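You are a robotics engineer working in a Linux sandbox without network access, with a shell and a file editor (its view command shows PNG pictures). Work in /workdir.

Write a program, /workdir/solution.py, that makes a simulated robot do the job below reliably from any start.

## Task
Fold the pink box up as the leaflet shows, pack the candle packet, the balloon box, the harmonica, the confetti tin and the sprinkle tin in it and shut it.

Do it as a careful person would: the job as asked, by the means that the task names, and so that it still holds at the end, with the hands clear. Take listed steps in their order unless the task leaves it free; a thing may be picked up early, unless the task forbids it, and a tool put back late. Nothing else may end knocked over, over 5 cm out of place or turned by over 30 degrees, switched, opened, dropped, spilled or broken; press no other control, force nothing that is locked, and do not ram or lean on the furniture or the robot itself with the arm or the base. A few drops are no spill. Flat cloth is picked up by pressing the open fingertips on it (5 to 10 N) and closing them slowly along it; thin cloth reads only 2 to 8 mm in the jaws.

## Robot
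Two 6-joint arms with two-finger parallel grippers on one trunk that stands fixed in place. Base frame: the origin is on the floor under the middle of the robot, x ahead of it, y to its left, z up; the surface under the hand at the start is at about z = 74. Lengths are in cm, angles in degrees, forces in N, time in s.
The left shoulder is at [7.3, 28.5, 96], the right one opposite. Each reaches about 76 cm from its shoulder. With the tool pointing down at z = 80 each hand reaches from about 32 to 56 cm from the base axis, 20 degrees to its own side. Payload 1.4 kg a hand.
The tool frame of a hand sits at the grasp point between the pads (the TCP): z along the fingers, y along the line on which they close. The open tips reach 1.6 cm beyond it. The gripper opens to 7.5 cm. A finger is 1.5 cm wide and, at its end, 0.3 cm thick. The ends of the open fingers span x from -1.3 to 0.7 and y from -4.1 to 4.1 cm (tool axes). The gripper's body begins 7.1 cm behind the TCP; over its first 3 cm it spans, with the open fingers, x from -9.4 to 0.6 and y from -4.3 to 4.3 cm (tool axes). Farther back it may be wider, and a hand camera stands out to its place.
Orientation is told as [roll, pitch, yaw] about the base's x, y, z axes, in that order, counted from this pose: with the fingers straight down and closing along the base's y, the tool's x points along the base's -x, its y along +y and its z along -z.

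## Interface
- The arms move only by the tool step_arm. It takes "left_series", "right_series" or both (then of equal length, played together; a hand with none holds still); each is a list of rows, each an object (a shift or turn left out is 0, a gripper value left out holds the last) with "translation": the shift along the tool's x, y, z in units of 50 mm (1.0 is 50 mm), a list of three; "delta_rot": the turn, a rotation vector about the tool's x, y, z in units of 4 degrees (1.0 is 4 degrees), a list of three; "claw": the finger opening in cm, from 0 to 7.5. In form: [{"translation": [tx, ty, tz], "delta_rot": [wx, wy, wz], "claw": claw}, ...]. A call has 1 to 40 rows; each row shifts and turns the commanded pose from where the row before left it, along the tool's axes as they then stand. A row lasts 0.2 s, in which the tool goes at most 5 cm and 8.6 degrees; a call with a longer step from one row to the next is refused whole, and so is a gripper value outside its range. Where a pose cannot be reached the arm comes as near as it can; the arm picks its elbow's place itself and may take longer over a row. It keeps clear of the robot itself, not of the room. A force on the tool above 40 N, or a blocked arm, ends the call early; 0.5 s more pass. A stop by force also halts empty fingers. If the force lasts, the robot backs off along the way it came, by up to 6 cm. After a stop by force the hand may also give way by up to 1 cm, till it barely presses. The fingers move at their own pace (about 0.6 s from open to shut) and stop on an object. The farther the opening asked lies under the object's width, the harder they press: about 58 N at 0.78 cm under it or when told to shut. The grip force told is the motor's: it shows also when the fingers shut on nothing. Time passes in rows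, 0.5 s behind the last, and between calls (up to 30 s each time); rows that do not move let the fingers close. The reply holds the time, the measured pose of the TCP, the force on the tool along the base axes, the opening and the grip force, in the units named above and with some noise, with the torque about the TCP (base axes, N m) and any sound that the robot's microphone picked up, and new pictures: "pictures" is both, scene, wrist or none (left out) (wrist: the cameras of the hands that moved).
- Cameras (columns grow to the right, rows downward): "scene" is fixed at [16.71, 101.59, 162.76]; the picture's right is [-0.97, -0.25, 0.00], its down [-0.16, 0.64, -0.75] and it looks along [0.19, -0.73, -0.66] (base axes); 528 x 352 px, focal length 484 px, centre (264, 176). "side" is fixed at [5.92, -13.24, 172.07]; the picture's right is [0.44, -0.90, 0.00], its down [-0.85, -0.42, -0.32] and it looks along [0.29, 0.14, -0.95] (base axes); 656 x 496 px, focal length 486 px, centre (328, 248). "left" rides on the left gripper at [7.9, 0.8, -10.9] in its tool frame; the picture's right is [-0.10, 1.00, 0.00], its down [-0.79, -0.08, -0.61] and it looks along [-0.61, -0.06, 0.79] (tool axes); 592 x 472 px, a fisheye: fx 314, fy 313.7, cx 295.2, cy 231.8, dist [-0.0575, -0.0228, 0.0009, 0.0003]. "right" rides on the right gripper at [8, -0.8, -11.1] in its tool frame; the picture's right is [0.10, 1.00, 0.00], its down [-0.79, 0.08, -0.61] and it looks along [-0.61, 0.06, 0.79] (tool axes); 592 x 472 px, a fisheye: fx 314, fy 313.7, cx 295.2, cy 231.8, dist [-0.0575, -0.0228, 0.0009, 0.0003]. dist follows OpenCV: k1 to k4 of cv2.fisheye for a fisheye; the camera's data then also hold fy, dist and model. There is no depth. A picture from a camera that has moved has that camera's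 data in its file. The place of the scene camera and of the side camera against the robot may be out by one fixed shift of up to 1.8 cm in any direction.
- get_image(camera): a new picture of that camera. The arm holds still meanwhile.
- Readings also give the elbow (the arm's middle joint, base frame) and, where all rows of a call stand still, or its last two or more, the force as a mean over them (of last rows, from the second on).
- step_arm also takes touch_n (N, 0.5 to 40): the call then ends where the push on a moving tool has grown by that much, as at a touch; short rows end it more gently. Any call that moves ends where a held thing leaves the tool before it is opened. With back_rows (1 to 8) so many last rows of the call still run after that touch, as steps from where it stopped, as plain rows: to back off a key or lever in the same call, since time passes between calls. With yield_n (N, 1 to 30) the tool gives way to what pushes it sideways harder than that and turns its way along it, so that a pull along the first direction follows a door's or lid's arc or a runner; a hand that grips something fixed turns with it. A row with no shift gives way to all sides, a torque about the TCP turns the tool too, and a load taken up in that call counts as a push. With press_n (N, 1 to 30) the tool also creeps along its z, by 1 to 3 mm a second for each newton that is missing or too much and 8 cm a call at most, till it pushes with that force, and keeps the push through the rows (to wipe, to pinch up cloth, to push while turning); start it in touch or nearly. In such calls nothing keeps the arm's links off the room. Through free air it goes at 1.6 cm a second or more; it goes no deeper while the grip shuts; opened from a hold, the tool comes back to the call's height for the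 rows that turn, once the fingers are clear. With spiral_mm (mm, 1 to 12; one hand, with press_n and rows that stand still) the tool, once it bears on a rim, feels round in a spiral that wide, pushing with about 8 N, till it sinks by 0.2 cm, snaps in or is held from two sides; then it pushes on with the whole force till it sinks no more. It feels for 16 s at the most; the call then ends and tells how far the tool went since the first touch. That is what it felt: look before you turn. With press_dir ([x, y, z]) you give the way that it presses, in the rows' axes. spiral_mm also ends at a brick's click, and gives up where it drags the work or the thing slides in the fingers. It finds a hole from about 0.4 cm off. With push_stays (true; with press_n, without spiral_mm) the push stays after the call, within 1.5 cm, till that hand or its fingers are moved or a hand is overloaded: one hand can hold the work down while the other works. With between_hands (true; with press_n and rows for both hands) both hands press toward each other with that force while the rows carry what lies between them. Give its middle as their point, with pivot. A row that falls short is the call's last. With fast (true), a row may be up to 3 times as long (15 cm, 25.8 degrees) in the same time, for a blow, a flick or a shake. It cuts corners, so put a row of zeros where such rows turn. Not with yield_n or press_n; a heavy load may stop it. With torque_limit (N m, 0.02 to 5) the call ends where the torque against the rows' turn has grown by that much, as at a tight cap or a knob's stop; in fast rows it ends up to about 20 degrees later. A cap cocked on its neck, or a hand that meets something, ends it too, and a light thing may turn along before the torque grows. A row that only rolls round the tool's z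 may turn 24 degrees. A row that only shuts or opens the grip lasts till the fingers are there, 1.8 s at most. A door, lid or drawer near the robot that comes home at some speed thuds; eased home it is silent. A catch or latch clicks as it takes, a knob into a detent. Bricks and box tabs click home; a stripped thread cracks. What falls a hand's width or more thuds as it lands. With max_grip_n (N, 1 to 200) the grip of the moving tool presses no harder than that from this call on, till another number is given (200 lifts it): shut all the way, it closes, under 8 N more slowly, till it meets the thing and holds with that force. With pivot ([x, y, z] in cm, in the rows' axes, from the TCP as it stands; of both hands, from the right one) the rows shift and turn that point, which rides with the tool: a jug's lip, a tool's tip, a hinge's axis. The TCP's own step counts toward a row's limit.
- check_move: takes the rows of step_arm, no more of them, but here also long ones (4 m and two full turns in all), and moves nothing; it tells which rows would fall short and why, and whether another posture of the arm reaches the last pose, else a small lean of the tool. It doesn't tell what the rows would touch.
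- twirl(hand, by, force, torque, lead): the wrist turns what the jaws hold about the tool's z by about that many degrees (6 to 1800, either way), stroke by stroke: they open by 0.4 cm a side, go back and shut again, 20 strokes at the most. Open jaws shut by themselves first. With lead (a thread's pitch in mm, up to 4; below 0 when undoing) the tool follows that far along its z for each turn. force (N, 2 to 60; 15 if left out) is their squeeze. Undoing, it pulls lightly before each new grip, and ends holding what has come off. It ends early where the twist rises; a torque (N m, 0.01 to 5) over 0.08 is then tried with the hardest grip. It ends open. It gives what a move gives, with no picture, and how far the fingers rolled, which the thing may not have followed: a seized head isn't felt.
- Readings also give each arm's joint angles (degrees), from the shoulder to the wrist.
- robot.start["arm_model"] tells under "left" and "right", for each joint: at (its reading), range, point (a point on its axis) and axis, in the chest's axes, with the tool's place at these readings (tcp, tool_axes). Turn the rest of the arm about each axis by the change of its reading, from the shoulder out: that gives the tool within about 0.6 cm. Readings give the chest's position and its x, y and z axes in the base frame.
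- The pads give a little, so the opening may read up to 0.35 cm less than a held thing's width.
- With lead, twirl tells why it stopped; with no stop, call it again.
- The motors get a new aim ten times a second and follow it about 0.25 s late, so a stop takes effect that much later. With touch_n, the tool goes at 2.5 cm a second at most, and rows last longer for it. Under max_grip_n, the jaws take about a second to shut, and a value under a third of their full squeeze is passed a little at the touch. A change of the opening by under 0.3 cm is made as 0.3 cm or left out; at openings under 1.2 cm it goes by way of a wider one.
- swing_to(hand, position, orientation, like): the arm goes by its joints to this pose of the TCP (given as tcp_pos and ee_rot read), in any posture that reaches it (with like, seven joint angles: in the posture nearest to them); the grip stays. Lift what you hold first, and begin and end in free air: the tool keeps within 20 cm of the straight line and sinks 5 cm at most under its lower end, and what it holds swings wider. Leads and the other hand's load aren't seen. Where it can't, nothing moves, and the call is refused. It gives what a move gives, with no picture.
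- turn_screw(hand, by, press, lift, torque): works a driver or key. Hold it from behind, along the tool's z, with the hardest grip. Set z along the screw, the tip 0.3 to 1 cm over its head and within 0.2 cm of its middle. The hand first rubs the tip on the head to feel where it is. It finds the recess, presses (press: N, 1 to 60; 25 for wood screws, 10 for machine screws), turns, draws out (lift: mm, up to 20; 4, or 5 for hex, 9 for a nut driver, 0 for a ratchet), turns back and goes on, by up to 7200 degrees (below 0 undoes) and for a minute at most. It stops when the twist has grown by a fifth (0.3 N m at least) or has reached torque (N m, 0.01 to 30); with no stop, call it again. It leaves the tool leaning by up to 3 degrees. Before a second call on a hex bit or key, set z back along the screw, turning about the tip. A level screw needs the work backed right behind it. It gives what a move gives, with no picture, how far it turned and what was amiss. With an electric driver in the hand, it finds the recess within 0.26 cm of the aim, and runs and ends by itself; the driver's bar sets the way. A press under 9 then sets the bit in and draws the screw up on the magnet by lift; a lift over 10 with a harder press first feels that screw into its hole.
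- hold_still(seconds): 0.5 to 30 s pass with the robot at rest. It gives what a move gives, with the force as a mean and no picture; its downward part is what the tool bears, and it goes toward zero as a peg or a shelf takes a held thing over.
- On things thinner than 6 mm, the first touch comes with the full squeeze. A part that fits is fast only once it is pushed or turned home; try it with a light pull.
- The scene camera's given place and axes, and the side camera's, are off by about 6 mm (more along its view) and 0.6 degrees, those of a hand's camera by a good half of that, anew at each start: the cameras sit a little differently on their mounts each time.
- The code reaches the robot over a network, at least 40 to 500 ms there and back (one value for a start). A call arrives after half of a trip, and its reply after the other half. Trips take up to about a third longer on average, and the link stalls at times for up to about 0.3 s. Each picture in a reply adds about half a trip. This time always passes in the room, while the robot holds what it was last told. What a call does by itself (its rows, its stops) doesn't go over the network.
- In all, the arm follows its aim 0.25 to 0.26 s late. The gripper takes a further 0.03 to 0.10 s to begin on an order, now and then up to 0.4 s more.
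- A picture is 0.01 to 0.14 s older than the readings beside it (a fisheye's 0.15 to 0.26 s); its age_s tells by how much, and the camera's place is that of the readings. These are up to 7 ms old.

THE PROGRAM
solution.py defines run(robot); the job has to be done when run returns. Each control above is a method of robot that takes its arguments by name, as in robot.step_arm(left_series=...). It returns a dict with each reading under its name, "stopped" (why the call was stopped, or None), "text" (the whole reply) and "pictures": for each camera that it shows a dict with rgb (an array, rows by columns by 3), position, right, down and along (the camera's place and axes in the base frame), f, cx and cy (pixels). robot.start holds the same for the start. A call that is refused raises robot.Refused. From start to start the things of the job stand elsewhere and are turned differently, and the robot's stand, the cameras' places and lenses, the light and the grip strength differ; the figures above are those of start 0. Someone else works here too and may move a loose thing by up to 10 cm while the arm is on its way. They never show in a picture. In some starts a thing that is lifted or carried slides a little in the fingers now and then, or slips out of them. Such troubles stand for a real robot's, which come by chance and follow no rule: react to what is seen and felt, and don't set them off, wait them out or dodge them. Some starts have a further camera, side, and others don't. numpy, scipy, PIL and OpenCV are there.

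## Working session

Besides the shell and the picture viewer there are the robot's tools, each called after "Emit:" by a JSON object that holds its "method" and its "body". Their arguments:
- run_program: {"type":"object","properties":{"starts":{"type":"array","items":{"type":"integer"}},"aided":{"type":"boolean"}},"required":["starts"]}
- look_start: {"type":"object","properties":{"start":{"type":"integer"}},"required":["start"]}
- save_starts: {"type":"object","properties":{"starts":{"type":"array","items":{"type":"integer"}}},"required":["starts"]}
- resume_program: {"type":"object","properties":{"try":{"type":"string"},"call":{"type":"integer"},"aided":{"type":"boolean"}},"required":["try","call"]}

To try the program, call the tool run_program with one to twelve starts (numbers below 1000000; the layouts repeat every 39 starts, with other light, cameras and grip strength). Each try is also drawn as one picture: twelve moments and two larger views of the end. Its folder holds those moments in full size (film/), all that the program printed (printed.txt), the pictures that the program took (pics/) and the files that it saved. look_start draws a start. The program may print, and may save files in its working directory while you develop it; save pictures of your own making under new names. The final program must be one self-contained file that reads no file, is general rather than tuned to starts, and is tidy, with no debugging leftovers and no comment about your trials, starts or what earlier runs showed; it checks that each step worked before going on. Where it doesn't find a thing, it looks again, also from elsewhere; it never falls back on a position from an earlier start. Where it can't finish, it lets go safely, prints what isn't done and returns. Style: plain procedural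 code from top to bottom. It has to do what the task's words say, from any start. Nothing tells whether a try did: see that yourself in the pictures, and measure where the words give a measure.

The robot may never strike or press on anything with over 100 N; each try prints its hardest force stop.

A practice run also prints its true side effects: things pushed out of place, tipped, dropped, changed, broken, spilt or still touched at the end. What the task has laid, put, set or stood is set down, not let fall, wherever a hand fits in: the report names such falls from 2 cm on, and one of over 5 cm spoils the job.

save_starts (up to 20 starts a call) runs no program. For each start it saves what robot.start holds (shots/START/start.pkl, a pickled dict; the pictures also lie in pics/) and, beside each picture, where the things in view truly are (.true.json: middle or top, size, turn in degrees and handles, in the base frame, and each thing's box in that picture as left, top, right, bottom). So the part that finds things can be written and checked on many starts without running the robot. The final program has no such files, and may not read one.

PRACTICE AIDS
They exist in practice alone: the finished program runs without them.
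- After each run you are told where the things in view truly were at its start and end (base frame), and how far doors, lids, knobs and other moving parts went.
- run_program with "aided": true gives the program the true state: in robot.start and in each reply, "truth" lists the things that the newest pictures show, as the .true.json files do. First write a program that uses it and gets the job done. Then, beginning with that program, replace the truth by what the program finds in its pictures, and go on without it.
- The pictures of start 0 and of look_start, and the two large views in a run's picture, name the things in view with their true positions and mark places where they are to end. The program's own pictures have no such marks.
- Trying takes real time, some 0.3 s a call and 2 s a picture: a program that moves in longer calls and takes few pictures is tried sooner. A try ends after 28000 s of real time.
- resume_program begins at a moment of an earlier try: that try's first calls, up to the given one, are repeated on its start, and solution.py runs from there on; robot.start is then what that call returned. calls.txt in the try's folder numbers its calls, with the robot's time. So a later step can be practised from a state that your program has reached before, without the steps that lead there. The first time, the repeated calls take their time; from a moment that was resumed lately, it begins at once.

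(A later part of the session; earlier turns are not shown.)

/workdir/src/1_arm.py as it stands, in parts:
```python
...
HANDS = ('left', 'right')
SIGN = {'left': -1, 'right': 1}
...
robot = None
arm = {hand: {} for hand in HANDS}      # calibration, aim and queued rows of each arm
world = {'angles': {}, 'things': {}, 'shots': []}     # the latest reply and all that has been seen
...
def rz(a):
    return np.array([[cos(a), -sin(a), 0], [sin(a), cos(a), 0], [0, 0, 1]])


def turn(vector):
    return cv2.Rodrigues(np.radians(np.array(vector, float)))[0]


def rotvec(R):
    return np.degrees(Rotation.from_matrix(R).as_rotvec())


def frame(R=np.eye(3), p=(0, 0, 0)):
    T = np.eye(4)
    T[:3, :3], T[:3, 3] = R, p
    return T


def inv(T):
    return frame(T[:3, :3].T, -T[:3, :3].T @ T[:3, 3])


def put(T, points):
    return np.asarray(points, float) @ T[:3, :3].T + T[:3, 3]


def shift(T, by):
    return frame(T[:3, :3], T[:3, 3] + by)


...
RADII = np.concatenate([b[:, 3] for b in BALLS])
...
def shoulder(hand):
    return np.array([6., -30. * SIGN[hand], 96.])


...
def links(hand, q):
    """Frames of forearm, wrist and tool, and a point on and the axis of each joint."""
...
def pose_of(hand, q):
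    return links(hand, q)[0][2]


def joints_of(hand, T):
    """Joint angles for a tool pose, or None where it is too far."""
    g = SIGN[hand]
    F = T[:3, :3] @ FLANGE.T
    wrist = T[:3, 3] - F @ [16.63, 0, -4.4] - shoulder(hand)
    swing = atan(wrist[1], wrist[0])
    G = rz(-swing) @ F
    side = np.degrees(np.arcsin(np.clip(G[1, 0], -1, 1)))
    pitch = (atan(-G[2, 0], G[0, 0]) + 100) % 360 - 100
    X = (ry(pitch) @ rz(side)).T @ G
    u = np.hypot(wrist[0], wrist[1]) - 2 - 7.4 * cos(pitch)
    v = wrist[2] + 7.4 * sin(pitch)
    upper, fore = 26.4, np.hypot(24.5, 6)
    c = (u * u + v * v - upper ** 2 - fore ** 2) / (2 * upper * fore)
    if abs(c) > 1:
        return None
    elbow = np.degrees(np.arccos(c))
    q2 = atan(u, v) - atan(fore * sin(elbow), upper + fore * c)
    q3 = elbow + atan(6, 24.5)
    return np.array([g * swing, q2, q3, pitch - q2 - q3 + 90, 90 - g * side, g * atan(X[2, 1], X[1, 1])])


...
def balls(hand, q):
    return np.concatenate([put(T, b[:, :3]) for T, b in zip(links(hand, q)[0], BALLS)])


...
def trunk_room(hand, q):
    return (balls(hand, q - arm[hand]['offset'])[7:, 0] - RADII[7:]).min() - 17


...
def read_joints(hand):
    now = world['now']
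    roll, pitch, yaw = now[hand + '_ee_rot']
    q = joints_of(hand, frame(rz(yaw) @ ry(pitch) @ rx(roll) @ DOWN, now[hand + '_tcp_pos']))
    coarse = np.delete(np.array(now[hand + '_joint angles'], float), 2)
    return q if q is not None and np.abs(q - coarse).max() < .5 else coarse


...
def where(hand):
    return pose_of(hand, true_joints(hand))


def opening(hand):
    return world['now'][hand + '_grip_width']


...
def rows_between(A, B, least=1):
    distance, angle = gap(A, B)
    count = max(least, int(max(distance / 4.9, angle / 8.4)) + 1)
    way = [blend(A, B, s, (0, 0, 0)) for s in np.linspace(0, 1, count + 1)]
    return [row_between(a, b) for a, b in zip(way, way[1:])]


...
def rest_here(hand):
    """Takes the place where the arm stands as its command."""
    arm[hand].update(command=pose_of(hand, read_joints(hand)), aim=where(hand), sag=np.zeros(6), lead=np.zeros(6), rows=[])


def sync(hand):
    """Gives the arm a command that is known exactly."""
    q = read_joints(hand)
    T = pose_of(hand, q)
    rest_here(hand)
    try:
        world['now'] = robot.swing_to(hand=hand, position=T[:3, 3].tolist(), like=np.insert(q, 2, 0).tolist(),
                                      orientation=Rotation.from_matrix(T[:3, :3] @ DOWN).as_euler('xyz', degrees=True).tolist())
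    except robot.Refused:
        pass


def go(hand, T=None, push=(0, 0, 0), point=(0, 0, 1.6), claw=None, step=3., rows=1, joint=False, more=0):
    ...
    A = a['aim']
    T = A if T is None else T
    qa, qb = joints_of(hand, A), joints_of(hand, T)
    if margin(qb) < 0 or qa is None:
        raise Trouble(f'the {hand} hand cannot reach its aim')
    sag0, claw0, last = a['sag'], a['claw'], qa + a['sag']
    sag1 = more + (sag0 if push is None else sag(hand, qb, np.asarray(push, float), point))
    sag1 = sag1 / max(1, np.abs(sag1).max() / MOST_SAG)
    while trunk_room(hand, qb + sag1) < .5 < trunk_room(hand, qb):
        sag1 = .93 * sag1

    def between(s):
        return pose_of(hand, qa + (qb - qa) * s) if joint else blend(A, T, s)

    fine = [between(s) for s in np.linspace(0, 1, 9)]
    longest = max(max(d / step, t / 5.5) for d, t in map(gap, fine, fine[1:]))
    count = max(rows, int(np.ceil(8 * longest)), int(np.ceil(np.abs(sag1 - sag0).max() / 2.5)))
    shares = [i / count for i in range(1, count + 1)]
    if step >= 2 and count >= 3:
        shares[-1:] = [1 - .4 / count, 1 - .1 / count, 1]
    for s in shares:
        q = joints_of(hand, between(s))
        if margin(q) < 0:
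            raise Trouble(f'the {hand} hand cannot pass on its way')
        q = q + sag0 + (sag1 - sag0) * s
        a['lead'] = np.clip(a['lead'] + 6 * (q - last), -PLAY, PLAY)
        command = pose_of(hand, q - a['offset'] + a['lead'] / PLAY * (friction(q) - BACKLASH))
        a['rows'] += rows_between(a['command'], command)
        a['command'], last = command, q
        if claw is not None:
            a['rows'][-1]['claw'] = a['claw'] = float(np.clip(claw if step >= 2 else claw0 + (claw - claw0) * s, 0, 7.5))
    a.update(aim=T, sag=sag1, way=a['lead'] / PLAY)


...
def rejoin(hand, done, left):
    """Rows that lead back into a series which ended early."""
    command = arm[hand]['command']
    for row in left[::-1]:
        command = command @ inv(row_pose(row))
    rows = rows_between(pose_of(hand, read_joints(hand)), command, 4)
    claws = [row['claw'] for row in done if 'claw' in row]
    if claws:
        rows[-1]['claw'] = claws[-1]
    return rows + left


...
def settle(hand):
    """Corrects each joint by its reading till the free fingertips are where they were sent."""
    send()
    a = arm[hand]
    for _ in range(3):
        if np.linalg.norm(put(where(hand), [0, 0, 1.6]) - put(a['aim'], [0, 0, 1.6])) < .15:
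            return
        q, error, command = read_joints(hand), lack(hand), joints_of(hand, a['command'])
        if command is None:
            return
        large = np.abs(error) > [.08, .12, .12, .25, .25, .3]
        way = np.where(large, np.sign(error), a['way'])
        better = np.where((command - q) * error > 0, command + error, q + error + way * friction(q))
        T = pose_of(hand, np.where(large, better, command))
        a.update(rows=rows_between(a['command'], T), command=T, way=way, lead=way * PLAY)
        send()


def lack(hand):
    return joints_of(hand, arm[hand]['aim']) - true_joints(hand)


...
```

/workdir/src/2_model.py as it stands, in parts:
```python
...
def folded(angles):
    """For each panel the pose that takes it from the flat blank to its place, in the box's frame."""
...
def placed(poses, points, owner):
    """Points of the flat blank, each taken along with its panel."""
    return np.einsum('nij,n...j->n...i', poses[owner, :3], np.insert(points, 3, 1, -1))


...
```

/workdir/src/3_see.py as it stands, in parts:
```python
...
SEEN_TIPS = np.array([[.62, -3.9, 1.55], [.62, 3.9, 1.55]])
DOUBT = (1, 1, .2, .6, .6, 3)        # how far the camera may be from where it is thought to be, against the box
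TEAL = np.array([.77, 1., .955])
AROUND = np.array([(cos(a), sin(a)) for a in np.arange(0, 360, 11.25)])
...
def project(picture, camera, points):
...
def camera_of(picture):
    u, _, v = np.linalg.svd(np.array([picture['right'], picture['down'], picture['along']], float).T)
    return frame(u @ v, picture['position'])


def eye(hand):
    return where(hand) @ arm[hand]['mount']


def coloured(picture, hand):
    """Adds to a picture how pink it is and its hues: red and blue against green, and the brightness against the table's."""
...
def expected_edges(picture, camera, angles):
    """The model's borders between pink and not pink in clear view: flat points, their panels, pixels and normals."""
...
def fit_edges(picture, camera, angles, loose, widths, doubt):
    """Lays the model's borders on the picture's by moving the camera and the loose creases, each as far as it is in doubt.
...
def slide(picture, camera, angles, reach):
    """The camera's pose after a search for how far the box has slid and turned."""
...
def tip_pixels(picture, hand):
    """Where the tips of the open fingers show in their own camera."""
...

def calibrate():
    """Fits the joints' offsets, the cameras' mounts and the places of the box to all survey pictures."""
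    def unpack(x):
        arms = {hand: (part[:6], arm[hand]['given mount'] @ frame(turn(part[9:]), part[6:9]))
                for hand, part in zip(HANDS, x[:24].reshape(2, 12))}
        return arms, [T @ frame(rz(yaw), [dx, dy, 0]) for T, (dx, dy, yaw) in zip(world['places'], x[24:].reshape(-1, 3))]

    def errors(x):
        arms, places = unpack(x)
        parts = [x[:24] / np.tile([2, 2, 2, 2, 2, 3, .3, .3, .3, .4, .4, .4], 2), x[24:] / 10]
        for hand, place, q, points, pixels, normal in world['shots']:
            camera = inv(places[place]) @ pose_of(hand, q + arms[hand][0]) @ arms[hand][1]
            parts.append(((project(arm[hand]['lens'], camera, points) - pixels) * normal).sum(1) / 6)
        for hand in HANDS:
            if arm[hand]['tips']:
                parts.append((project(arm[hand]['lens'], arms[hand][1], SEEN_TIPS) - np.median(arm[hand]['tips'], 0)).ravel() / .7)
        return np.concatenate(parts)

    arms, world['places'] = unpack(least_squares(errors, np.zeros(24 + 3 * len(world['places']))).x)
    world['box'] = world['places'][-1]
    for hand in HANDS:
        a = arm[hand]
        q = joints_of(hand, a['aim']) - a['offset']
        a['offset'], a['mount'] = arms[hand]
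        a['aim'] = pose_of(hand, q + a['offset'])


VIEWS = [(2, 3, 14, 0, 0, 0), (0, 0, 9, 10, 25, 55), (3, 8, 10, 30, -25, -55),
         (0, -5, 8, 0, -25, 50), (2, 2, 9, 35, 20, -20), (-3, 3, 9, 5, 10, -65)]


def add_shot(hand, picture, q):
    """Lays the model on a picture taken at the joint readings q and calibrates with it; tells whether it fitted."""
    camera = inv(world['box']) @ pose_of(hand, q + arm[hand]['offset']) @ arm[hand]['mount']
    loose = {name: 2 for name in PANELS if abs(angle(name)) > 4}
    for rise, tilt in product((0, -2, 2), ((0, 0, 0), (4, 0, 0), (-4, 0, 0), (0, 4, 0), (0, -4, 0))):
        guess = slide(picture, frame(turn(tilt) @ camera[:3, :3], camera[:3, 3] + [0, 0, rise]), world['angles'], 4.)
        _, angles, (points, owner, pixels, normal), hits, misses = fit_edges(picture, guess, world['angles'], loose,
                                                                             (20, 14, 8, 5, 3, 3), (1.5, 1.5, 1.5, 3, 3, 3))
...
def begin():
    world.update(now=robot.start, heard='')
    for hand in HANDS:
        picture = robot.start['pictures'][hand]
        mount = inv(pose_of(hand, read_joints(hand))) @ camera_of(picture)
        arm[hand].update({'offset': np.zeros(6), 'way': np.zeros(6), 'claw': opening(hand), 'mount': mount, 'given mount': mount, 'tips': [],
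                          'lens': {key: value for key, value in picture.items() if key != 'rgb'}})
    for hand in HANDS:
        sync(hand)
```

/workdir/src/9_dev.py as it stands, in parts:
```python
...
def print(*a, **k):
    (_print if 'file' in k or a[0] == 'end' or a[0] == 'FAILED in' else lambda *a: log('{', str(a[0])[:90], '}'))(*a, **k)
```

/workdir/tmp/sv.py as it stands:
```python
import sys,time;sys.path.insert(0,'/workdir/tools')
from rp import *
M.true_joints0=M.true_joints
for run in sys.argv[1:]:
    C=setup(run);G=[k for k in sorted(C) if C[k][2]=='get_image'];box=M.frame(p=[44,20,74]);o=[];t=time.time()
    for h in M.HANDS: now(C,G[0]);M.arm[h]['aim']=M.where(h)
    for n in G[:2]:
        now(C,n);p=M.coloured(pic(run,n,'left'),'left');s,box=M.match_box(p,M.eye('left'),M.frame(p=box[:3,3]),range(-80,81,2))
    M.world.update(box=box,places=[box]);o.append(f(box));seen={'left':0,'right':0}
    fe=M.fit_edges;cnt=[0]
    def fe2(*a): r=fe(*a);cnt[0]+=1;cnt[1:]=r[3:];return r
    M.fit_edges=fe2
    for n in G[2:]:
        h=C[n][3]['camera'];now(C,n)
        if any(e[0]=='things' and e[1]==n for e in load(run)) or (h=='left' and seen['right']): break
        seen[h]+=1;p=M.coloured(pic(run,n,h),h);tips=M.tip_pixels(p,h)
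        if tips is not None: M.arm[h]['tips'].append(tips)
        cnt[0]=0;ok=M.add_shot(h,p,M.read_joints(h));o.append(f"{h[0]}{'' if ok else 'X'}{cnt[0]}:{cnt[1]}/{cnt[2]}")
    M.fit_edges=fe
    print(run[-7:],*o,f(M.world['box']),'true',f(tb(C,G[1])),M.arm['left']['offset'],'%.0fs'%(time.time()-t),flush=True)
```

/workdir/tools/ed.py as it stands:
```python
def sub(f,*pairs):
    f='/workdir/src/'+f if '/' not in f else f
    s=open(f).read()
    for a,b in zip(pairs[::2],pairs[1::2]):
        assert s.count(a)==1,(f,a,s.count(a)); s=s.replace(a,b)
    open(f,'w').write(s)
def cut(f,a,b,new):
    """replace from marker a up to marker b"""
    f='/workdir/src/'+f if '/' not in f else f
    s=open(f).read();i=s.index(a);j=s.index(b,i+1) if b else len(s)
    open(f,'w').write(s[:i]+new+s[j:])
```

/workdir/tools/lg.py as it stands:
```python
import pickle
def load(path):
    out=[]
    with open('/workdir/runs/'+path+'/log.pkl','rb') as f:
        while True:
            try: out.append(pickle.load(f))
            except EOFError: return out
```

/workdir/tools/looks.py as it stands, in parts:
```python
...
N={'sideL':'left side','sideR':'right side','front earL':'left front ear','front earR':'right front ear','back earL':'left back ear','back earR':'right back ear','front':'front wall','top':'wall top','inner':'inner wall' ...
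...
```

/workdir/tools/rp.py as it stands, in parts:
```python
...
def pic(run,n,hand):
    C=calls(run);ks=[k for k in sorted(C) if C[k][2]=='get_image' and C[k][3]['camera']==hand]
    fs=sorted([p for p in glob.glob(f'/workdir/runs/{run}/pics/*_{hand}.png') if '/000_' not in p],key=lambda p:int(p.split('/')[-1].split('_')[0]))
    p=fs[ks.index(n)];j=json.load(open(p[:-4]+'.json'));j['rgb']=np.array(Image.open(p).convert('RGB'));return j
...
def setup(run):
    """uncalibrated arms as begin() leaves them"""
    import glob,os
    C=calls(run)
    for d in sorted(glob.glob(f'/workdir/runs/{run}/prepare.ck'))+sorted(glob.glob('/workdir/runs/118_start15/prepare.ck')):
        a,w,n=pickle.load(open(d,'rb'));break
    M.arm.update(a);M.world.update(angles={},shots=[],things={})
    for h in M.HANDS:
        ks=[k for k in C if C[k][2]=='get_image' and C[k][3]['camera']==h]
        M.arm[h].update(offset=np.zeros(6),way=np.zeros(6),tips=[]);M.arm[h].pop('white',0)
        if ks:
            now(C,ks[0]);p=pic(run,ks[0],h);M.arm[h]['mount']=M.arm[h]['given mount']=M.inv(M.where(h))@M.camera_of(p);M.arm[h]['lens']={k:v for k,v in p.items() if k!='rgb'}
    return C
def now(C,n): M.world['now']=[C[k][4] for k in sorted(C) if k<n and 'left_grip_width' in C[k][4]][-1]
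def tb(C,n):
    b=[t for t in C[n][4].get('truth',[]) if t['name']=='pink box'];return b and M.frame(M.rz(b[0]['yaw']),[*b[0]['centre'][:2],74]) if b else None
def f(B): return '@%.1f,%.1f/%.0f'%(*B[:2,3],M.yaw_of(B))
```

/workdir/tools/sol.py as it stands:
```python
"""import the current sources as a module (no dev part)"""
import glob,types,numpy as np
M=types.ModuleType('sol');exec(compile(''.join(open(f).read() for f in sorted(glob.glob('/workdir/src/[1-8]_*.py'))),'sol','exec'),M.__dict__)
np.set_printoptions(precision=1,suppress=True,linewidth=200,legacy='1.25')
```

View /workdir/tmp/a.png

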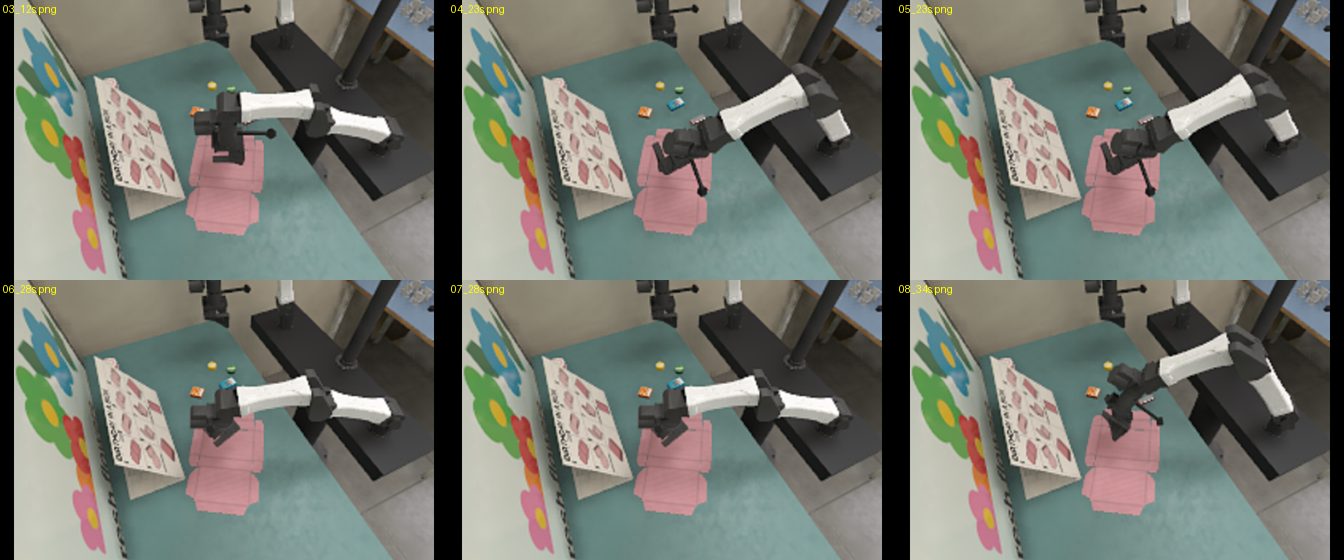

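```bash
cd /workdir && cat > tmp/s27e.py <<'E'
import sys;sys.path.insert(0,'/workdir/tools')
from rp import *
import cv2
run='118_start27';C=setup(run);box=M.frame(M.rz(-34),[54.5,5.5,74]);M.world.update(box=box,places=[box])
for h in M.HANDS: M.arm[h]['aim']=M.where(h)
for n in (6,19,15,11,13,17,4):
    now(C,n);p=M.coloured(pic(run,n,'left'),'left');M.arm['left']['tips'].append(M.tip_pixels(p,'left'));print(n,M.add_shot('left',p,M.read_joints('left')),M.arm['left']['offset'],f(M.world['box']))
a=M.arm;w=M.world
for hand,place,q,points,pixels,normal in w['shots']:
    cam=M.inv(w['places'][place])@M.pose_of(hand,q+a[hand]['offset'])@a[hand]['mount']
    e=((M.project(a[hand]['lens'],cam,points)-pixels)*normal).sum(1);print('%s%.0f:%.1f'%(hand[0],q[2],np.sqrt(np.mean(e**2))),end=' ')
ims=[]
for n in (9,15):
    now(C,n);p=M.coloured(pic(run,n,'left'),'left');im=p['rgb'][...,::-1].copy()
    for x,y in M.expected_edges(p,M.inv(w['box'])@M.eye('left'),{})[2]: cv2.circle(im,(int(x),int(y)),1,(0,255,255),-1)
    ims.append(im)
cv2.imwrite('tmp/a.png',np.hstack(ims))
E
export OMP_NUM_THREADS=1 OPENBLAS_NUM_THREADS=1; python tmp/s27e.py
```

```text
6 True [ 0.   0.4  1.3  3.4 -0.4  0.2] @50.3,7.0/-33
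19 True [0.2 0.9 0.1 5.  0.6 4.1] @50.3,7.7/-29
15 True [-0.   1.  -0.1  4.8 -0.3  2.8] @50.5,7.3/-30
11 True [-0.   1.2 -0.4  5.1 -0.5  2.6] @50.4,7.2/-30
13 False [-0.   1.2 -0.4  5.1 -0.5  2.6] @50.4,7.2/-30
17 True [-0.   1.   0.2  4.9 -0.4  2.5] @50.2,7.3/-30
4 True [-0.   1.1 -0.1  5.3 -0.4  2.2] @50.1,7.4/-31
l80:0.9 l57:1.8 l44:1.9 l54:0.9 l88:1.1 l115:1.4 
```

View /workdir/tmp/a.png

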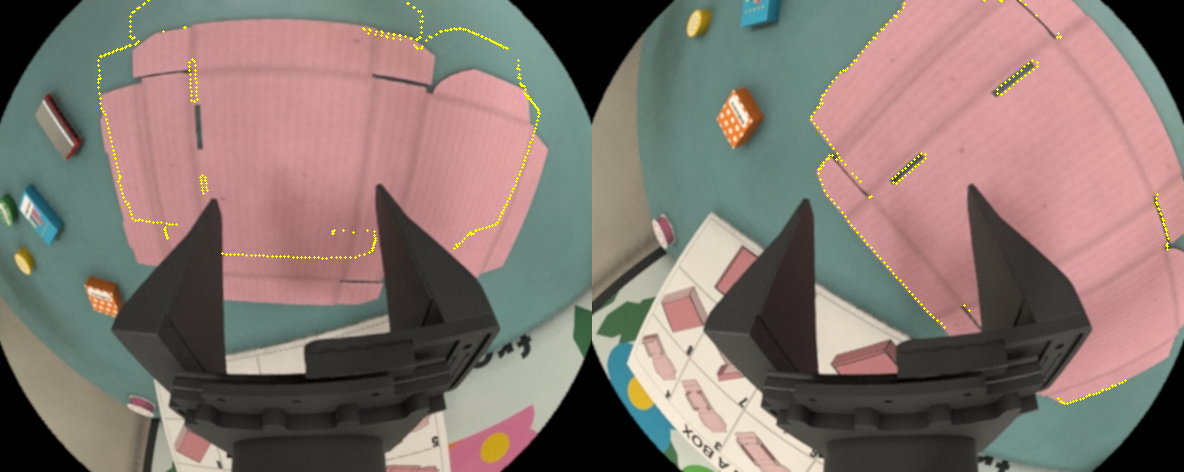

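```bash
cd /workdir && cat tmp/ba.py | head -40; cat tools/looks.py | head -50
```

```text
import sys,time;sys.path.insert(0,'/workdir/tools')
from lookset import *
from multiprocessing import Pool
def one(i):
    d=D[i];B=tbox(d)
    if d['gauge'] is None: return None
    if B is None or d['tb']['tilt']>1 or len(d['fresh'])<9: return None
    p=setup(d);c0=M.inv(B)@d['eye']
    cam,ang,found,h,m=M.fit_edges(p,M.slide(p,c0,d['true'],1.2),d['true'],{},(10,6,4,3,3),(1,1,.3,1,1,3))
    q=h/(h+m+10);tip=M.put(M.inv(d['eye'])@d['tool'],[0,0,1.6])
    return dict(i=i,cam=cam,c0=c0,q=q,found=found,err=M.misfit(p,cam,ang,found),dt=M.put(cam,tip)-M.put(c0,tip),dr=M.rotvec(cam[:3,:3]@c0[:3,:3].T))
if __name__=='__main__':
    with Pool(2) as P:R=[r for r in P.map(one,range(len(D)),8) if r]
    pickle.dump(R,open('/workdir/tmp/ba.pkl','wb'))
    np.set_printoptions(precision=2)
    print(len(R))
    for run in sorted({D[r['i']]['run'] for r in R}):
        S=[r for r in R if D[r['i']]['run']==run and r['q']>.5]
        if len(S)>9:
            X=np.array([np.r_[r['cam'][:3,3]-r['c0'][:3,3],r['dt'],r['dr']] for r in S]);print(run,len(S),'mean',X.mean(0),'sd',X.std(0))
"""dataset of look pictures with truth"""
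import sys,glob,pickle,os;sys.path.insert(0,'/workdir/tools')
from lg import load
import numpy as np,cv2
N={'sideL':'left side','sideR':'right side','front earL':'left front ear','front earR':'right front ear','back earL':'left back ear','back earR':'right back ear','front':'front wall','top':'wall top','inner':'inner wall','back':'back wall','lid':'lid','flap':'lid flap','wingL':'left lid wing','wingR':'right lid wing'}
def looks(run):
    out=[];ang={};pics=[p for p in sorted(glob.glob(f'/workdir/runs/{run}/pics/*.png'),key=lambda p:int(os.path.basename(p).split('_')[0])) if '/000_' not in p];k=-1
    for e in load(run):
        if e[0]=='call':
            k+=e[2]=='get_image'
            t={x['name'].replace('pink box ',''):x for x in e[4].get('truth') or []}
            ang.update({n:t[m]['now'] for n,m in N.items() if m in t})
        if e[0]=='look':
            d=dict(e[4]);t={x['name'].replace('pink box ',''):x for x in d['truth'] or []}
            d.update(pic=pics[k],run=run,n=e[1],hand=e[2],names=e[3],true=dict(ang),fresh={n for n,m in N.items() if m in t},tb=t.get('pink box'),things={k:v for k,v in t.items() if k not in N.values() and k!='pink box'})
            del d['truth'];out.append(d)
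    return out
if __name__=='__main__':
    D=[]
    for r in sorted(glob.glob('/workdir/runs/11[6-9]_*')+glob.glob('/workdir/runs/1[2-9]?_*')):
        r=os.path.basename(r)
        if not os.path.exists(f'/workdir/runs/{r}/log.pkl'): continue
        L=looks(r);pics=sorted(glob.glob(f'/workdir/runs/{r}/pics/*.png'))
        assert all(d['hand'] in d['pic'] for d in L),r
        D+=L
    pickle.dump(D,open('/workdir/tmp/looks.pkl','wb'))
```

```bash
cd /workdir && cat > tmp/cams.py <<'E'
import sys,glob;sys.path.insert(0,'/workdir/tools')
from rp import *
from looks import N
from multiprocessing import Pool
def one(run):
    C=setup(run);out=[];ang={};snaps={e[1]:e[4] for e in load(run) if e[0]=='look'};G=0
    for n in sorted(C):
        t={x['name'].replace('pink box ',''):x for x in C[n][4].get('truth') or []};ang.update({k:t[m]['now'] for k,m in N.items() if m in t})
        if C[n][2]!='get_image' or 'pink box' not in t or t['pink box']['tilt']>1: continue
        h=C[n][3]['camera'];now(C,n);p=M.coloured(pic(run,n,h),h);B=tb(C,n);c0=M.inv(B)@M.camera_of(p);best=None
        if n in snaps and snaps[n]['gauge'] is not None: gs=[M.inv(snaps[n]['gauge']@B)@snaps[n]['eye']]
        else: gs=[M.frame(M.turn(tl)@c0[:3,:3],c0[:3,3]) for tl in ((0, 0, 0), (4, 0, 0), (-4, 0, 0), (0, 4, 0), (0, -4, 0))]
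        for c in gs:
            try: r=M.fit_edges(p,M.slide(p,c,ang,3.),ang,{},(20,14,8,5,3,3),(2,2,2,4,4,4))
            except Exception: continue
            if best is None or r[3]-r[4]>best[3]-best[4]: best=r
        if best and best[3]>max(110,2.5*best[4]):
            pts,own,pix,nor=best[2];pts=M.put(B,M.placed(np.array(list(M.folded(ang).values())),pts,own))
            out.append(dict(n=n,hand=h,q=M.read_joints(h),cam=B@best[0],B=B,pts=pts,pix=pix,nor=nor,given=M.camera_of(p),tips=M.tip_pixels(p,h) if M.opening(h)>7.4 else None,lens=M.arm[h]['lens'],mount=M.arm[h]['given mount']))
    return run,out
if __name__=='__main__':
    with Pool(2) as P:R=dict(P.map(one,[d.split('/')[-1] for d in sorted(glob.glob('/workdir/runs/118_*'))],1))
    pickle.dump(R,open('/workdir/tmp/cams.pkl','wb'));print({k:len(v) for k,v in R.items()})
E
export OMP_NUM_THREADS=1 OPENBLAS_NUM_THREADS=1; time python tmp/cams.py
```

```text
{'118_start0': 90, '118_start1': 94, '118_start10': 81, '118_start13': 111, '118_start15': 107, '118_start2': 69, '118_start23': 98, '118_start27': 6, '118_start30': 19, '118_start31': 107, '118_start33': 87, '118_start8': 114}
real	1m57.534s
user	3m32.903s
sys	0m1.492s
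```

```bash
cd /workdir && cat > tmp/em.py <<'E'
import sys;sys.path.insert(0,'/workdir/tools')
from rp import *
from scipy.optimize import least_squares
R=pickle.load(open('/workdir/tmp/cams.pkl','rb'))
def jac(h,q):
    fr,P,A=M.links(h,q);p=fr[2][:3,3];return np.r_[np.cross(A,p-P).T*np.pi/180,A.T]
def mA(h,q,x): return M.pose_of(h,q+x[:6])
def mB(h,q,x):  # fixed base rotation about TCP + shift
    T=M.pose_of(h,q);return M.frame(M.turn(x[3:6])@T[:3,:3],T[:3,3]+x[:3])
def mB2(h,q,x):
    T=M.pose_of(h,q);S=M.rz(M.SIGN[h]*q[0]);return M.frame(M.turn(S@x[3:6])@T[:3,:3],T[:3,3]+S@x[:3])
def mT(h,q,x): return M.pose_of(h,q)@M.frame(M.turn(x[3:6]),x[:3])
def mC(h,q,x): # joint offsets' rotation only, plus share of their shift
    T=M.pose_of(h,q);U=M.pose_of(h,q+x[:6]);return M.frame(U[:3,:3],T[:3,3]+x[6]*(U[:3,3]-T[:3,3])+x[7:10])
def mD(h,q,x):
    U=M.pose_of(h,q+x[:6]);return M.frame(U[:3,:3],U[:3,3]+x[6:9])
np.set_printoptions(precision=2)
for run in sys.argv[1:]:
  for h in M.HANDS:
    S=[s for s in R['118_start'+run] if s['hand']==h]
    if len(S)<8: continue
    for name,m,k in (('joint',mA,6),('base',mB,6),('plane',mB2,6),('C',mC,10),('joint+d',mD,9)):
        def E(x):
            o=[]
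            for s in S:
                T=m(h,s['q'],x[6:]);Tt=s['cam']@M.inv(s['mount']@M.frame(M.turn(x[3:6]),x[:3]))
                o.append(np.r_[(Tt[:3,3]-T[:3,3])/.2,M.rotvec(Tt[:3,:3]@T[:3,:3].T)/.6])
            return np.array(o)
        r=least_squares(lambda x:np.r_[E(x).ravel(),x[:3]/.3,x[3:6]/.4,x[6:]/10],np.zeros(6+k),loss='soft_l1');e=E(r.x)
        print(run,h[0],len(S),name,'cost %.0f'%r.cost,'mad',np.median(np.abs(e),0)*1.48*[.2,.2,.2,.6,.6,.6],r.x[6:],r.x[:6])
E
export OMP_NUM_THREADS=1 OPENBLAS_NUM_THREADS=1; time python tmp/em.py 0 15 | cut -c1-220
```

```text
0 l 76 joint cost 222 mad [0.31 0.53 0.26 0.17 0.27 0.35] [ 0.01 -1.79  5.24 -7.94 -0.24  1.33] [-0.05  1.04 -1.86 -0.17  0.05  0.06]
0 l 76 base cost 279 mad [0.19 0.42 0.29 1.96 0.33 0.37] [-0.09  0.03 -0.1  -0.7  -4.07  0.99] [-0.16  0.53 -0.95 -0.55  0.04 -0.38]
0 l 76 plane cost 179 mad [0.15 0.61 0.29 0.19 0.17 0.38] [ 0.05 -0.05 -0.32 -0.26 -4.65  0.67] [-0.21  0.7  -1.16 -0.11  0.5  -0.43]
0 l 76 C cost 45 mad [0.12 0.11 0.08 0.16 0.19 0.35] [-0.22 -0.19 -0.24 -4.24 -0.3   1.09  0.88 -1.61  0.14 -0.12] [ 0.02  0.46 -1.07 -0.1   0.12  0.09]
0 l 76 joint+d cost 47 mad [0.13 0.12 0.05 0.18 0.19 0.35] [-0.22 -0.35  0.27 -4.56 -0.3   1.09 -1.68  0.16 -0.03] [ 0.02  0.44 -1.09 -0.12  0.12  0.08]
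0 r 14 joint cost 13 mad [0.2  0.08 0.09 0.43 0.08 0.65] [-0.24  0.69 -0.36  0.92  1.18  1.72] [0.06 0.16 0.09 0.2  0.13 0.07]
0 r 14 base cost 22 mad [0.19 0.1  0.14 0.34 0.35 0.64] [ 0.25 -0.48 -0.37 -1.74 -0.08 -0.46] [ 0.36  0.03  0.08  0.25 -0.92  1.52]
0 r 14 plane cost 19 mad [0.09 0.09 0.16 0.48 0.26 0.67] [-0.26 -0.51 -0.36 -1.2   1.36 -0.72] [ 0.32  0.03  0.12  0.15 -0.69  1.33]
0 r 14 C cost 12 mad [0.12 0.09 0.05 0.33 0.16 0.52] [ 0.09 -0.35  0.72  1.    1.27  2.    0.84  0.46 -0.01 -0.33] [0.1  0.1  0.09 0.1  0.13 0.05]
0 r 14 joint+d cost 12 mad [0.13 0.09 0.04 0.35 0.18 0.53] [ 0.02 -0.07  0.55  0.88  1.22  1.94  0.42  0.07 -0.18] [0.09 0.11 0.09 0.11 0.11 0.04]
15 l 87 joint cost 149 mad [0.16 0.4  0.1  0.47 0.29 0.32] [ 0.21  0.63 -1.24  1.75  0.47 -1.09] [ 0.2   0.12 -0.84  0.21  0.36  0.13]
15 l 87 base cost 163 mad [0.15 0.32 0.09 0.7  0.41 0.33] [ 0.05 -0.06 -0.25  0.47  0.99 -0.21] [ 0.42  0.35 -1.16  0.38 -0.17  1.04]
15 l 87 plane cost 141 mad [0.14 0.32 0.09 0.42 0.28 0.35] [-0.03 -0.04 -0.17  0.51  1.23 -0.13] [ 0.45  0.27 -1.06  0.15 -0.34  1.02]
15 l 87 C cost 83 mad [0.11 0.14 0.13 0.45 0.31 0.32] [ 0.13 -0.1   0.28  1.09  0.44 -1.13  1.65  0.94 -0.11 -0.23] [ 0.09  0.41 -1.08  0.13  0.34  0.16]
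15 l 87 joint+d cost 86 mad [0.12 0.16 0.11 0.41 0.31 0.32] [ 0.13 -0.51  1.08  0.73  0.49 -1.14  0.83 -0.09 -0.16] [ 0.14  0.37 -1.08  0.12  0.32  0.14]
15 r 20 joint cost 56 mad [0.38 0.3  0.15 0.5  0.44 0.54] [-2.41  1.76 -2.21  4.62 -2.5  -0.73] [ 0.15 -0.17  0.42  0.02  0.04 -0.04]
15 r 20 base cost 91 mad [0.29 0.13 0.28 1.27 0.31 0.52] [ 0.74 -1.48 -0.5  -1.98  3.93 -0.27] [ 0.16 -0.51  0.09  0.33 -0.06  0.76]
15 r 20 plane cost 72 mad [0.24 0.37 0.31 0.3  0.32 0.66] [-0.88 -1.6  -0.56  1.86  4.45 -0.37] [ 0.34 -0.41  0.28 -0.03 -0.12  0.46]
15 r 20 C cost 28 mad [0.14 0.14 0.15 0.32 0.26 0.45] [-0.87  0.77  0.19  3.48 -2.15  0.67  1.27  1.75 -0.01  0.33] [ 0.12 -0.1   0.23 -0.1   0.   -0.07]
15 r 20 joint+d cost 29 mad [0.16 0.12 0.11 0.28 0.26 0.45] [-0.89  0.4   0.79  3.36 -2.19  0.66  1.66 -0.22  0.13] [ 0.18 -0.19  0.24 -0.18  0.01 -0.07]
real	0m18.457s
user	0m18.352s
sys	0m0.068s
```

```bash
cd /workdir && sed -i "s/for name,m,k in .*/for name,m,k in (('joint+d',mD,9),):/" tmp/em.py; export OMP_NUM_THREADS=1 OPENBLAS_NUM_THREADS=1; python tmp/em.py 1 2 8 10 13 23 31 33 30| cut -c1-220
```

```text
1 l 77 joint+d cost 55 mad [0.1  0.18 0.08 0.24 0.17 0.43] [ 0.24 -0.17  0.29  0.07  1.01 -1.08  0.22 -0.18 -0.29] [ 0.2   0.33  0.23  0.18  0.05 -0.03]
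1 r 17 joint+d cost 11 mad [0.14 0.07 0.13 0.19 0.15 0.27] [-0.08  0.22  0.61 -0.06 -0.9   1.67  0.34 -0.39  0.06] [ 0.18  0.06  0.41 -0.09  0.16  0.04]
2 l 53 joint+d cost 38 mad [0.1  0.18 0.09 0.2  0.17 0.43] [-0.44  0.02 -0.2   2.56 -1.69 -3.51  0.95  0.03 -0.55] [-0.03 -0.07  0.54  0.05 -0.12 -0.07]
2 r 16 joint+d cost 23 mad [0.06 0.18 0.24 0.23 0.18 0.47] [-0.69 -0.07  1.33  2.04 -0.99  1.83  1.12 -0.09 -0.32] [ 0.26  0.17  0.32 -0.05  0.32  0.1 ]
8 l 97 joint+d cost 83 mad [0.12 0.18 0.1  0.38 0.23 0.26] [-0.02 -0.26  0.62 -0.76  0.08 -0.4   0.07 -0.06 -0.11] [ 0.28  0.26 -0.28 -0.06  0.03 -0.08]
8 r 17 joint+d cost 8 mad [0.05 0.17 0.05 0.17 0.25 0.21] [-0.23 -0.16  0.67 -1.91 -0.15  1.47 -0.68  0.02  0.08] [-0.18  0.12  0.11  0.12 -0.21 -0.07]
10 l 67 joint+d cost 37 mad [0.13 0.15 0.07 0.11 0.16 0.35] [-0.5  -0.31  1.1   1.28 -2.31  4.78  1.13  0.64 -0.17] [-0.16  0.01 -0.49 -0.05 -0.05  0.02]
10 r 14 joint+d cost 17 mad [0.14 0.1  0.12 0.26 0.18 0.4 ] [-0.32  0.97  0.75  1.38 -0.97  2.1   1.03 -0.43  0.21] [ 0.3  -0.15  1.2  -0.07  0.19  0.03]
13 l 84 joint+d cost 75 mad [0.12 0.15 0.11 0.39 0.29 0.31] [-0.32 -0.13  0.69 -0.23 -0.79  0.77  0.31  0.12 -0.04] [-0.53  0.39  0.36  0.17  0.04  0.19]
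13 r 27 joint+d cost 48 mad [0.15 0.1  0.19 0.45 0.33 0.23] [ 0.72  0.22  1.25 -1.48  1.78  0.96  0.25 -0.19  0.53] [ 0.07  0.17 -0.6  -0.13  0.12  0.05]
23 l 83 joint+d cost 77 mad [0.14 0.13 0.1  0.39 0.25 0.35] [ 0.65 -0.36  0.94 -1.6   2.25 -3.15 -0.03 -0.44  0.03] [ 0.17  0.29 -0.13  0.3   0.2   0.08]
23 r 15 joint+d cost 13 mad [0.1  0.15 0.06 0.27 0.32 0.21] [ 0.23  0.61  0.42  3.41  1.46  1.1   1.48 -0.01  0.12] [-0.33  0.02  0.5  -0.16  0.01  0.12]
31 l 84 joint+d cost 71 mad [0.12 0.14 0.09 0.2  0.27 0.48] [-0.14 -0.13  0.25 -3.23 -0.92 -0.58 -1.17  0.14 -0.02] [ 0.    0.2   0.43 -0.26 -0.05 -0.02]
31 r 23 joint+d cost 25 mad [0.1  0.1  0.11 0.31 0.17 0.72] [-0.09  0.86  0.75 -2.94  0.5   3.32 -0.74 -0.25  0.89] [ 0.05  0.07 -0.45 -0.1   0.02 -0.  ]
33 l 71 joint+d cost 55 mad [0.12 0.18 0.11 0.24 0.23 0.34] [-0.02 -0.25  0.9  -0.11  0.12 -1.59  0.48 -0.15 -0.14] [ 0.03  0.23  0.35  0.23 -0.06 -0.04]
33 r 16 joint+d cost 12 mad [0.07 0.13 0.11 0.31 0.19 0.35] [ 0.31  0.05  0.88  0.65  1.26 -2.88  0.83  0.16  0.01] [ 0.08  0.27  0.4  -0.15  0.19  0.09]
30 l 10 joint+d cost 5 mad [0.06 0.06 0.1  0.26 0.24 0.15] [-0.58 -0.81  1.11 -0.1  -1.83  0.47  0.35  0.3  -0.17] [-0.06 -0.14 -0.1  -0.47  0.03  0.05]
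30 r 9 joint+d cost 16 mad [0.24 0.07 0.18 0.49 0.18 0.28] [-1.59  0.96 -0.39  3.15 -1.63  1.78  0.53  0.04 -0.07] [-0.14  0.03  0.22  0.27  0.05  0.1 ]
```

```bash
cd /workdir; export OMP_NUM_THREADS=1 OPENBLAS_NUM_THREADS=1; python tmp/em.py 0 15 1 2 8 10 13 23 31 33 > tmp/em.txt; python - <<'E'
import sys,re;sys.path.insert(0,'/workdir/tools')
from sol import *
np.set_printoptions(precision=2)
X=[]
for l in open('tmp/em.txt'):
    b=re.findall(r'\[([^\]]*)\]',l);X.append(({'l':'left','r':'right'}[l.split()[1]],np.array(b[1].split(),float),np.array(b[2].split(),float)))
print(np.mean([x for h,x,m in X],0),np.std([x for h,x,m in X],0),np.mean([m for h,x,m in X],0),np.std([m for h,x,m in X],0))
for q0 in ([6,25,90,65,90,0],[0,25,90,65,90,0],[15,25,90,65,90,0],[6,0,105,75,90,0],[6,25,90,50,90,0],[0,10,105,65,90,0]):
    q0=np.array(q0,float);D=np.array([x[6:]+M.pose_of(h,q0+x[:6])[:3,3]-M.pose_of(h,q0)[:3,3] for h,x,m in X]);print(q0,D.mean(0),D.std(0))
E
```

```text
[-0.08  0.03  0.7  -0.03 -0.05  0.37  0.34 -0.06  0.  ] [0.39 0.4  0.36 2.1  1.27 2.1  0.85 0.24 0.3 ] [ 0.04  0.15  0.05 -0.01  0.07  0.03] [0.2  0.17 0.56 0.15 0.13 0.08]
[ 6. 25. 90. 65. 90.  0.] [ 0.01 -0.08 -0.24] [0.16 0.16 0.12]
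[ 0. 25. 90. 65. 90.  0.] [ 0.   -0.05 -0.24] [0.15 0.11 0.12]
[15. 25. 90. 65. 90.  0.] [ 0.02 -0.13 -0.24] [0.16 0.28 0.12]
[  6.   0. 105.  75.  90.   0.] [ 0.06 -0.07 -0.24] [0.16 0.17 0.15]
[ 6. 25. 90. 50. 90.  0.] [-0.   -0.08 -0.31] [0.16 0.17 0.29]
[  0.  10. 105.  65.  90.   0.] [ 0.   -0.04 -0.23] [0.15 0.13 0.14]
```

```bash
cd /workdir && cp -r src tmp/src_ctx14 && python - <<'E'
import sys;sys.path.insert(0,'tools')
from ed import *
sub('1_arm.py',
"arm = {hand: {} for hand in HANDS}      # calibration","arm = {hand: {'base': np.zeros(3)} for hand in HANDS}      # calibration",
"    return np.array([6., -30. * SIGN[hand], 96.])","    return np.array([6., -30. * SIGN[hand], 96.]) + arm[hand]['base']",
"""def joints_of(hand, T):""","""def pose_told(hand, q):
    \"\"\"The pose that the robot tells, and is to be told, for joint readings.\"\"\"
    return shift(pose_of(hand, q), -arm[hand]['base'])


def joints_told(hand, T):
    return joints_of(hand, shift(T, arm[hand]['base']))


def joints_of(hand, T):""",
"    return (balls(hand, q - arm[hand]['offset'])[7:, 0] - RADII[7:]).min() - 17","    return (balls(hand, q - arm[hand]['offset'])[7:, 0] - RADII[7:]).min() - arm[hand]['base'][0] - 17",
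"    q = joints_of(hand, frame(rz(yaw)","    q = joints_told(hand, frame(rz(yaw)",
"command=pose_of(hand, read_joints(hand)), aim","command=pose_told(hand, read_joints(hand)), aim",
"    T = pose_of(hand, q)\n    rest_here","    T = pose_told(hand, q)\n    rest_here",
"command = pose_of(hand, q - a['offset']","command = pose_told(hand, q - a['offset']",
"rows_between(pose_of(hand, read_joints(hand)), command, 4)","rows_between(pose_told(hand, read_joints(hand)), command, 4)",
"lack(hand), joints_of(hand, a['command'])","lack(hand), joints_told(hand, a['command'])",
"T = pose_of(hand, np.where(large, better, command))","T = pose_told(hand, np.where(large, better, command))",
"    while trunk_room(hand, qb + sag1) < .5 < trunk_room(hand, qb):\n","    while trunk_room(hand, qb + sag1) < min(1.5, trunk_room(hand, qb) - .1):\n",
)
cut('3_see.py','def calibrate(','VIEWS =','''def calibrate():
    """Fits the arms' errors, the cameras' mounts and the places of the box to all survey pictures, bar one that is at odds with the rest."""
    def unpack(x):
        arms = {}
        for hand, part in zip(HANDS, x[:30].reshape(2, 15)):
            base = part[12:] + (pose_of(hand, MIDWAY) - pose_of(hand, MIDWAY + part[:6]))[:3, 3]
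            arms[hand] = part[:6], base, arm[hand]['given mount'] @ frame(turn(part[9:12]), part[6:9])
        return arms, [T @ frame(rz(yaw), [dx, dy, 0]) for T, (dx, dy, yaw) in zip(world['places'], x[30:].reshape(-1, 3))]

    def errors(x, shots):
        arms, places = unpack(x)
        parts = [(x[:30] - np.tile(USUAL_ERROR, 2)) / np.tile(ERROR_SPREAD, 2), x[30:] / 10]
        for hand in HANDS:
            if arm[hand]['tips']:
                parts.append((project(arm[hand]['lens'], arms[hand][2], SEEN_TIPS) - np.median(arm[hand]['tips'], 0)).ravel() / .7)
        for hand, place, q, points, pixels, normal in shots:
            offset, base, mount = arms[hand]
            camera = inv(places[place]) @ shift(pose_told(hand, q + offset), base) @ mount
            parts.append(((project(arm[hand]['lens'], camera, points) - pixels) * normal).sum(1) / 8)
        return np.concatenate(parts)

    def fit(shots):
        return least_squares(errors, np.zeros(30 + 3 * len(world['places'])), args=(shots,), ftol=1e-4)

    shots = world['shots']
    best = fit(shots)
    if best.cost > 25 + 5 * len(shots) and len(shots) > 2:
        best = min((fit(shots[:k] + shots[k + 1:]) for k in range(len(shots))), key=lambda fit: fit.cost)
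    arms, world['places'] = unpack(best.x)
    world['box'] = world['places'][-1]
    for hand in HANDS:
        a = arm[hand]
        q = joints_of(hand, a['aim']) - a['offset']
        a['offset'], a['base'], a['mount'] = arms[hand]
        a['aim'] = pose_of(hand, q + a['offset'])


''')
sub('3_see.py',"TEAL = np","""MIDWAY = np.array([0, 20, 95, 65, 90, 0.])      # a posture in which the fingers are read about right
USUAL_ERROR = (0, 0, .6, 0, 0, 0, 0, .15, 0, 0, 0, 0, 0, 0, -.2)      # joints, camera's place and axes, shoulder's place
ERROR_SPREAD = (.5, .5, .5, 2.5, 2, 2.5, .22, .22, .55, .3, .3, .3, .2, .2, .2)
TEAL = np""",
"        mount = inv(pose_of(hand, read_joints(hand))) @ camera_of(picture)","        mount = inv(pose_told(hand, read_joints(hand))) @ camera_of(picture)")
s=open('tools/rp.py').read().replace("offset=np.zeros(6),way","offset=np.zeros(6),base=np.zeros(3),way");open('tools/rp.py','w').write(s)
E
cat >> tmp/sv.py <<'E'
    a=M.arm;w=M.world;o=[]
    for hand,place,q,points,pixels,normal in w['shots']:
        cam=M.inv(w['places'][place])@M.pose_of(hand,q+a[hand]['offset'])@a[hand]['mount']
        e=((M.project(a[hand]['lens'],cam,points)-pixels)*normal).sum(1);o.append('%.1f'%np.sqrt(np.mean(e**2)))
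    np.set_printoptions(precision=2)
    for h in M.HANDS:
        S=[s for s in R[run] if s['hand']==h and s['n']>n]
        if len(S)<4: continue
        D=[]
        for s in S:
            T=M.pose_of(h,s['q']+a[h]['offset']);Tt=s['cam']@M.inv(a[h]['mount']);D.append(np.r_[(Tt-T)[:3,3],M.rotvec(Tt[:3,:3]@T[:3,:3].T)])
        D=np.array(D);o+=['\n   ',h,np.median(D,0),1.48*np.median(np.abs(D-np.median(D,0)),0)]
    print('   ',*o);np.set_printoptions(precision=1)
E
sed -i "s#^M.true_joints0.*#R=pickle.load(open('/workdir/tmp/cams.pkl','rb'))#; s/print(run\[-7:\],\*o,/print(run[-7:],/" tmp/sv.py; export OMP_NUM_THREADS=1 OPENBLAS_NUM_THREADS=1; python tmp/sv.py 118_start27 118_start0 118_start15 118_start23 118_start10 118_start2 118_start31
```

```text
start27 @52.6,7.6/-31 true @52.2,7.9/-31 [-0.   0.3  0.8  4.5 -0.4  2.2] 6s
    32.3 0.9 2.0 1.1 2.0
_start0 @39.0,12.2/-16 true @39.1,12.3/-16 [-0.3 -0.1  0.2 -4.7 -0.2  1. ] 5s
    0.7 0.9 1.3 2.0 1.3 1.8 0.8 1.2 0.9 1.3 1.2 1.4 
    left [ 0.18  0.11  0.1  -0.09  0.06  0.08] [0.16 0.11 0.08 0.23 0.25 0.35] 
    right [-0.14  0.02  0.05 -0.23 -0.54  0.57] [0.1  0.03 0.03 0.23 0.21 0.52]
start15 @41.6,34.4/8 true @41.8,34.5/8 [-0.1  0.1  0.5  0.9  0.5 -1.2] 4s
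    0.6 1.1 2.1 1.9 1.3 1.7 1.0 0.8 0.8 0.9 
    left [ 0.13  0.11  0.07 -0.04 -0.1  -0.  ] [0.16 0.21 0.11 0.57 0.38 0.34] 
    right [ 0.02  0.01  0.14 -0.12 -0.35 -0.19] [0.14 0.16 0.14 0.18 0.28 0.43]
start23 @33.1,9.9/-7 true @33.2,10.0/-7 [ 0.1  0.1  0.6 -1.4  2.5 -3.5] 6s
    0.7 0.8 1.8 2.1 1.0 1.0 1.0 1.2 1.8 1.3 1.6 
    left [ 0.15  0.02  0.12 -0.27 -0.27 -0.09] [0.19 0.22 0.12 0.58 0.41 0.37] 
    right [-0.15  0.06  0.1   0.01 -0.22 -0.03] [0.1  0.03 0.05 0.3  0.34 0.22]
start10 @41.5,27.7/-35 true @41.7,27.8/-35 [-0.4 -0.   0.2  2.  -2.5  4.7] 5s
    0.9 1.2 1.7 2.1 1.3 1.9 0.8 1.4 1.0 1.2 1.2 1.7 
    left [ 0.09 -0.12  0.1   0.18  0.01  0.17] [0.11 0.17 0.08 0.14 0.34 0.3 ] 
    right [-0.09 -0.01  0.15 -0.28 -0.58  0.18] [0.06 0.1  0.09 0.2  0.24 0.44]
_start2 @54.0,19.7/23 true @53.9,19.8/22 [-0.3 -0.   0.1  2.5 -1.9 -3.3] 5s
    1.8 0.9 1.2 2.6 0.8 1.5 1.3 1.0 1.0 2.0 0.9 2.2 
    left [ 0.12  0.04  0.1   0.19 -0.31 -0.13] [0.12 0.15 0.09 0.2  0.2  0.41] 
    right [-0.24 -0.01 -0.17  0.07 -0.37 -0.05] [0.06 0.13 0.2  0.28 0.25 0.71]
start31 @53.0,26.1/-37 true @53.1,26.2/-36 [-0.1 -0.3  0.5 -2.9 -1.2 -0.6] 6s
    1.3 0.7 1.3 2.5 1.0 2.1 0.8 1.1 1.0 0.9 1.0 1.3 
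    left [ 0.1  -0.05  0.1   0.08 -0.4   0.01] [0.13 0.14 0.09 0.18 0.33 0.46] 
    right [-0.18  0.01  0.14 -0.29 -0.46  0.1 ] [0.03 0.09 0.16 0.2  0.13 0.69]
```

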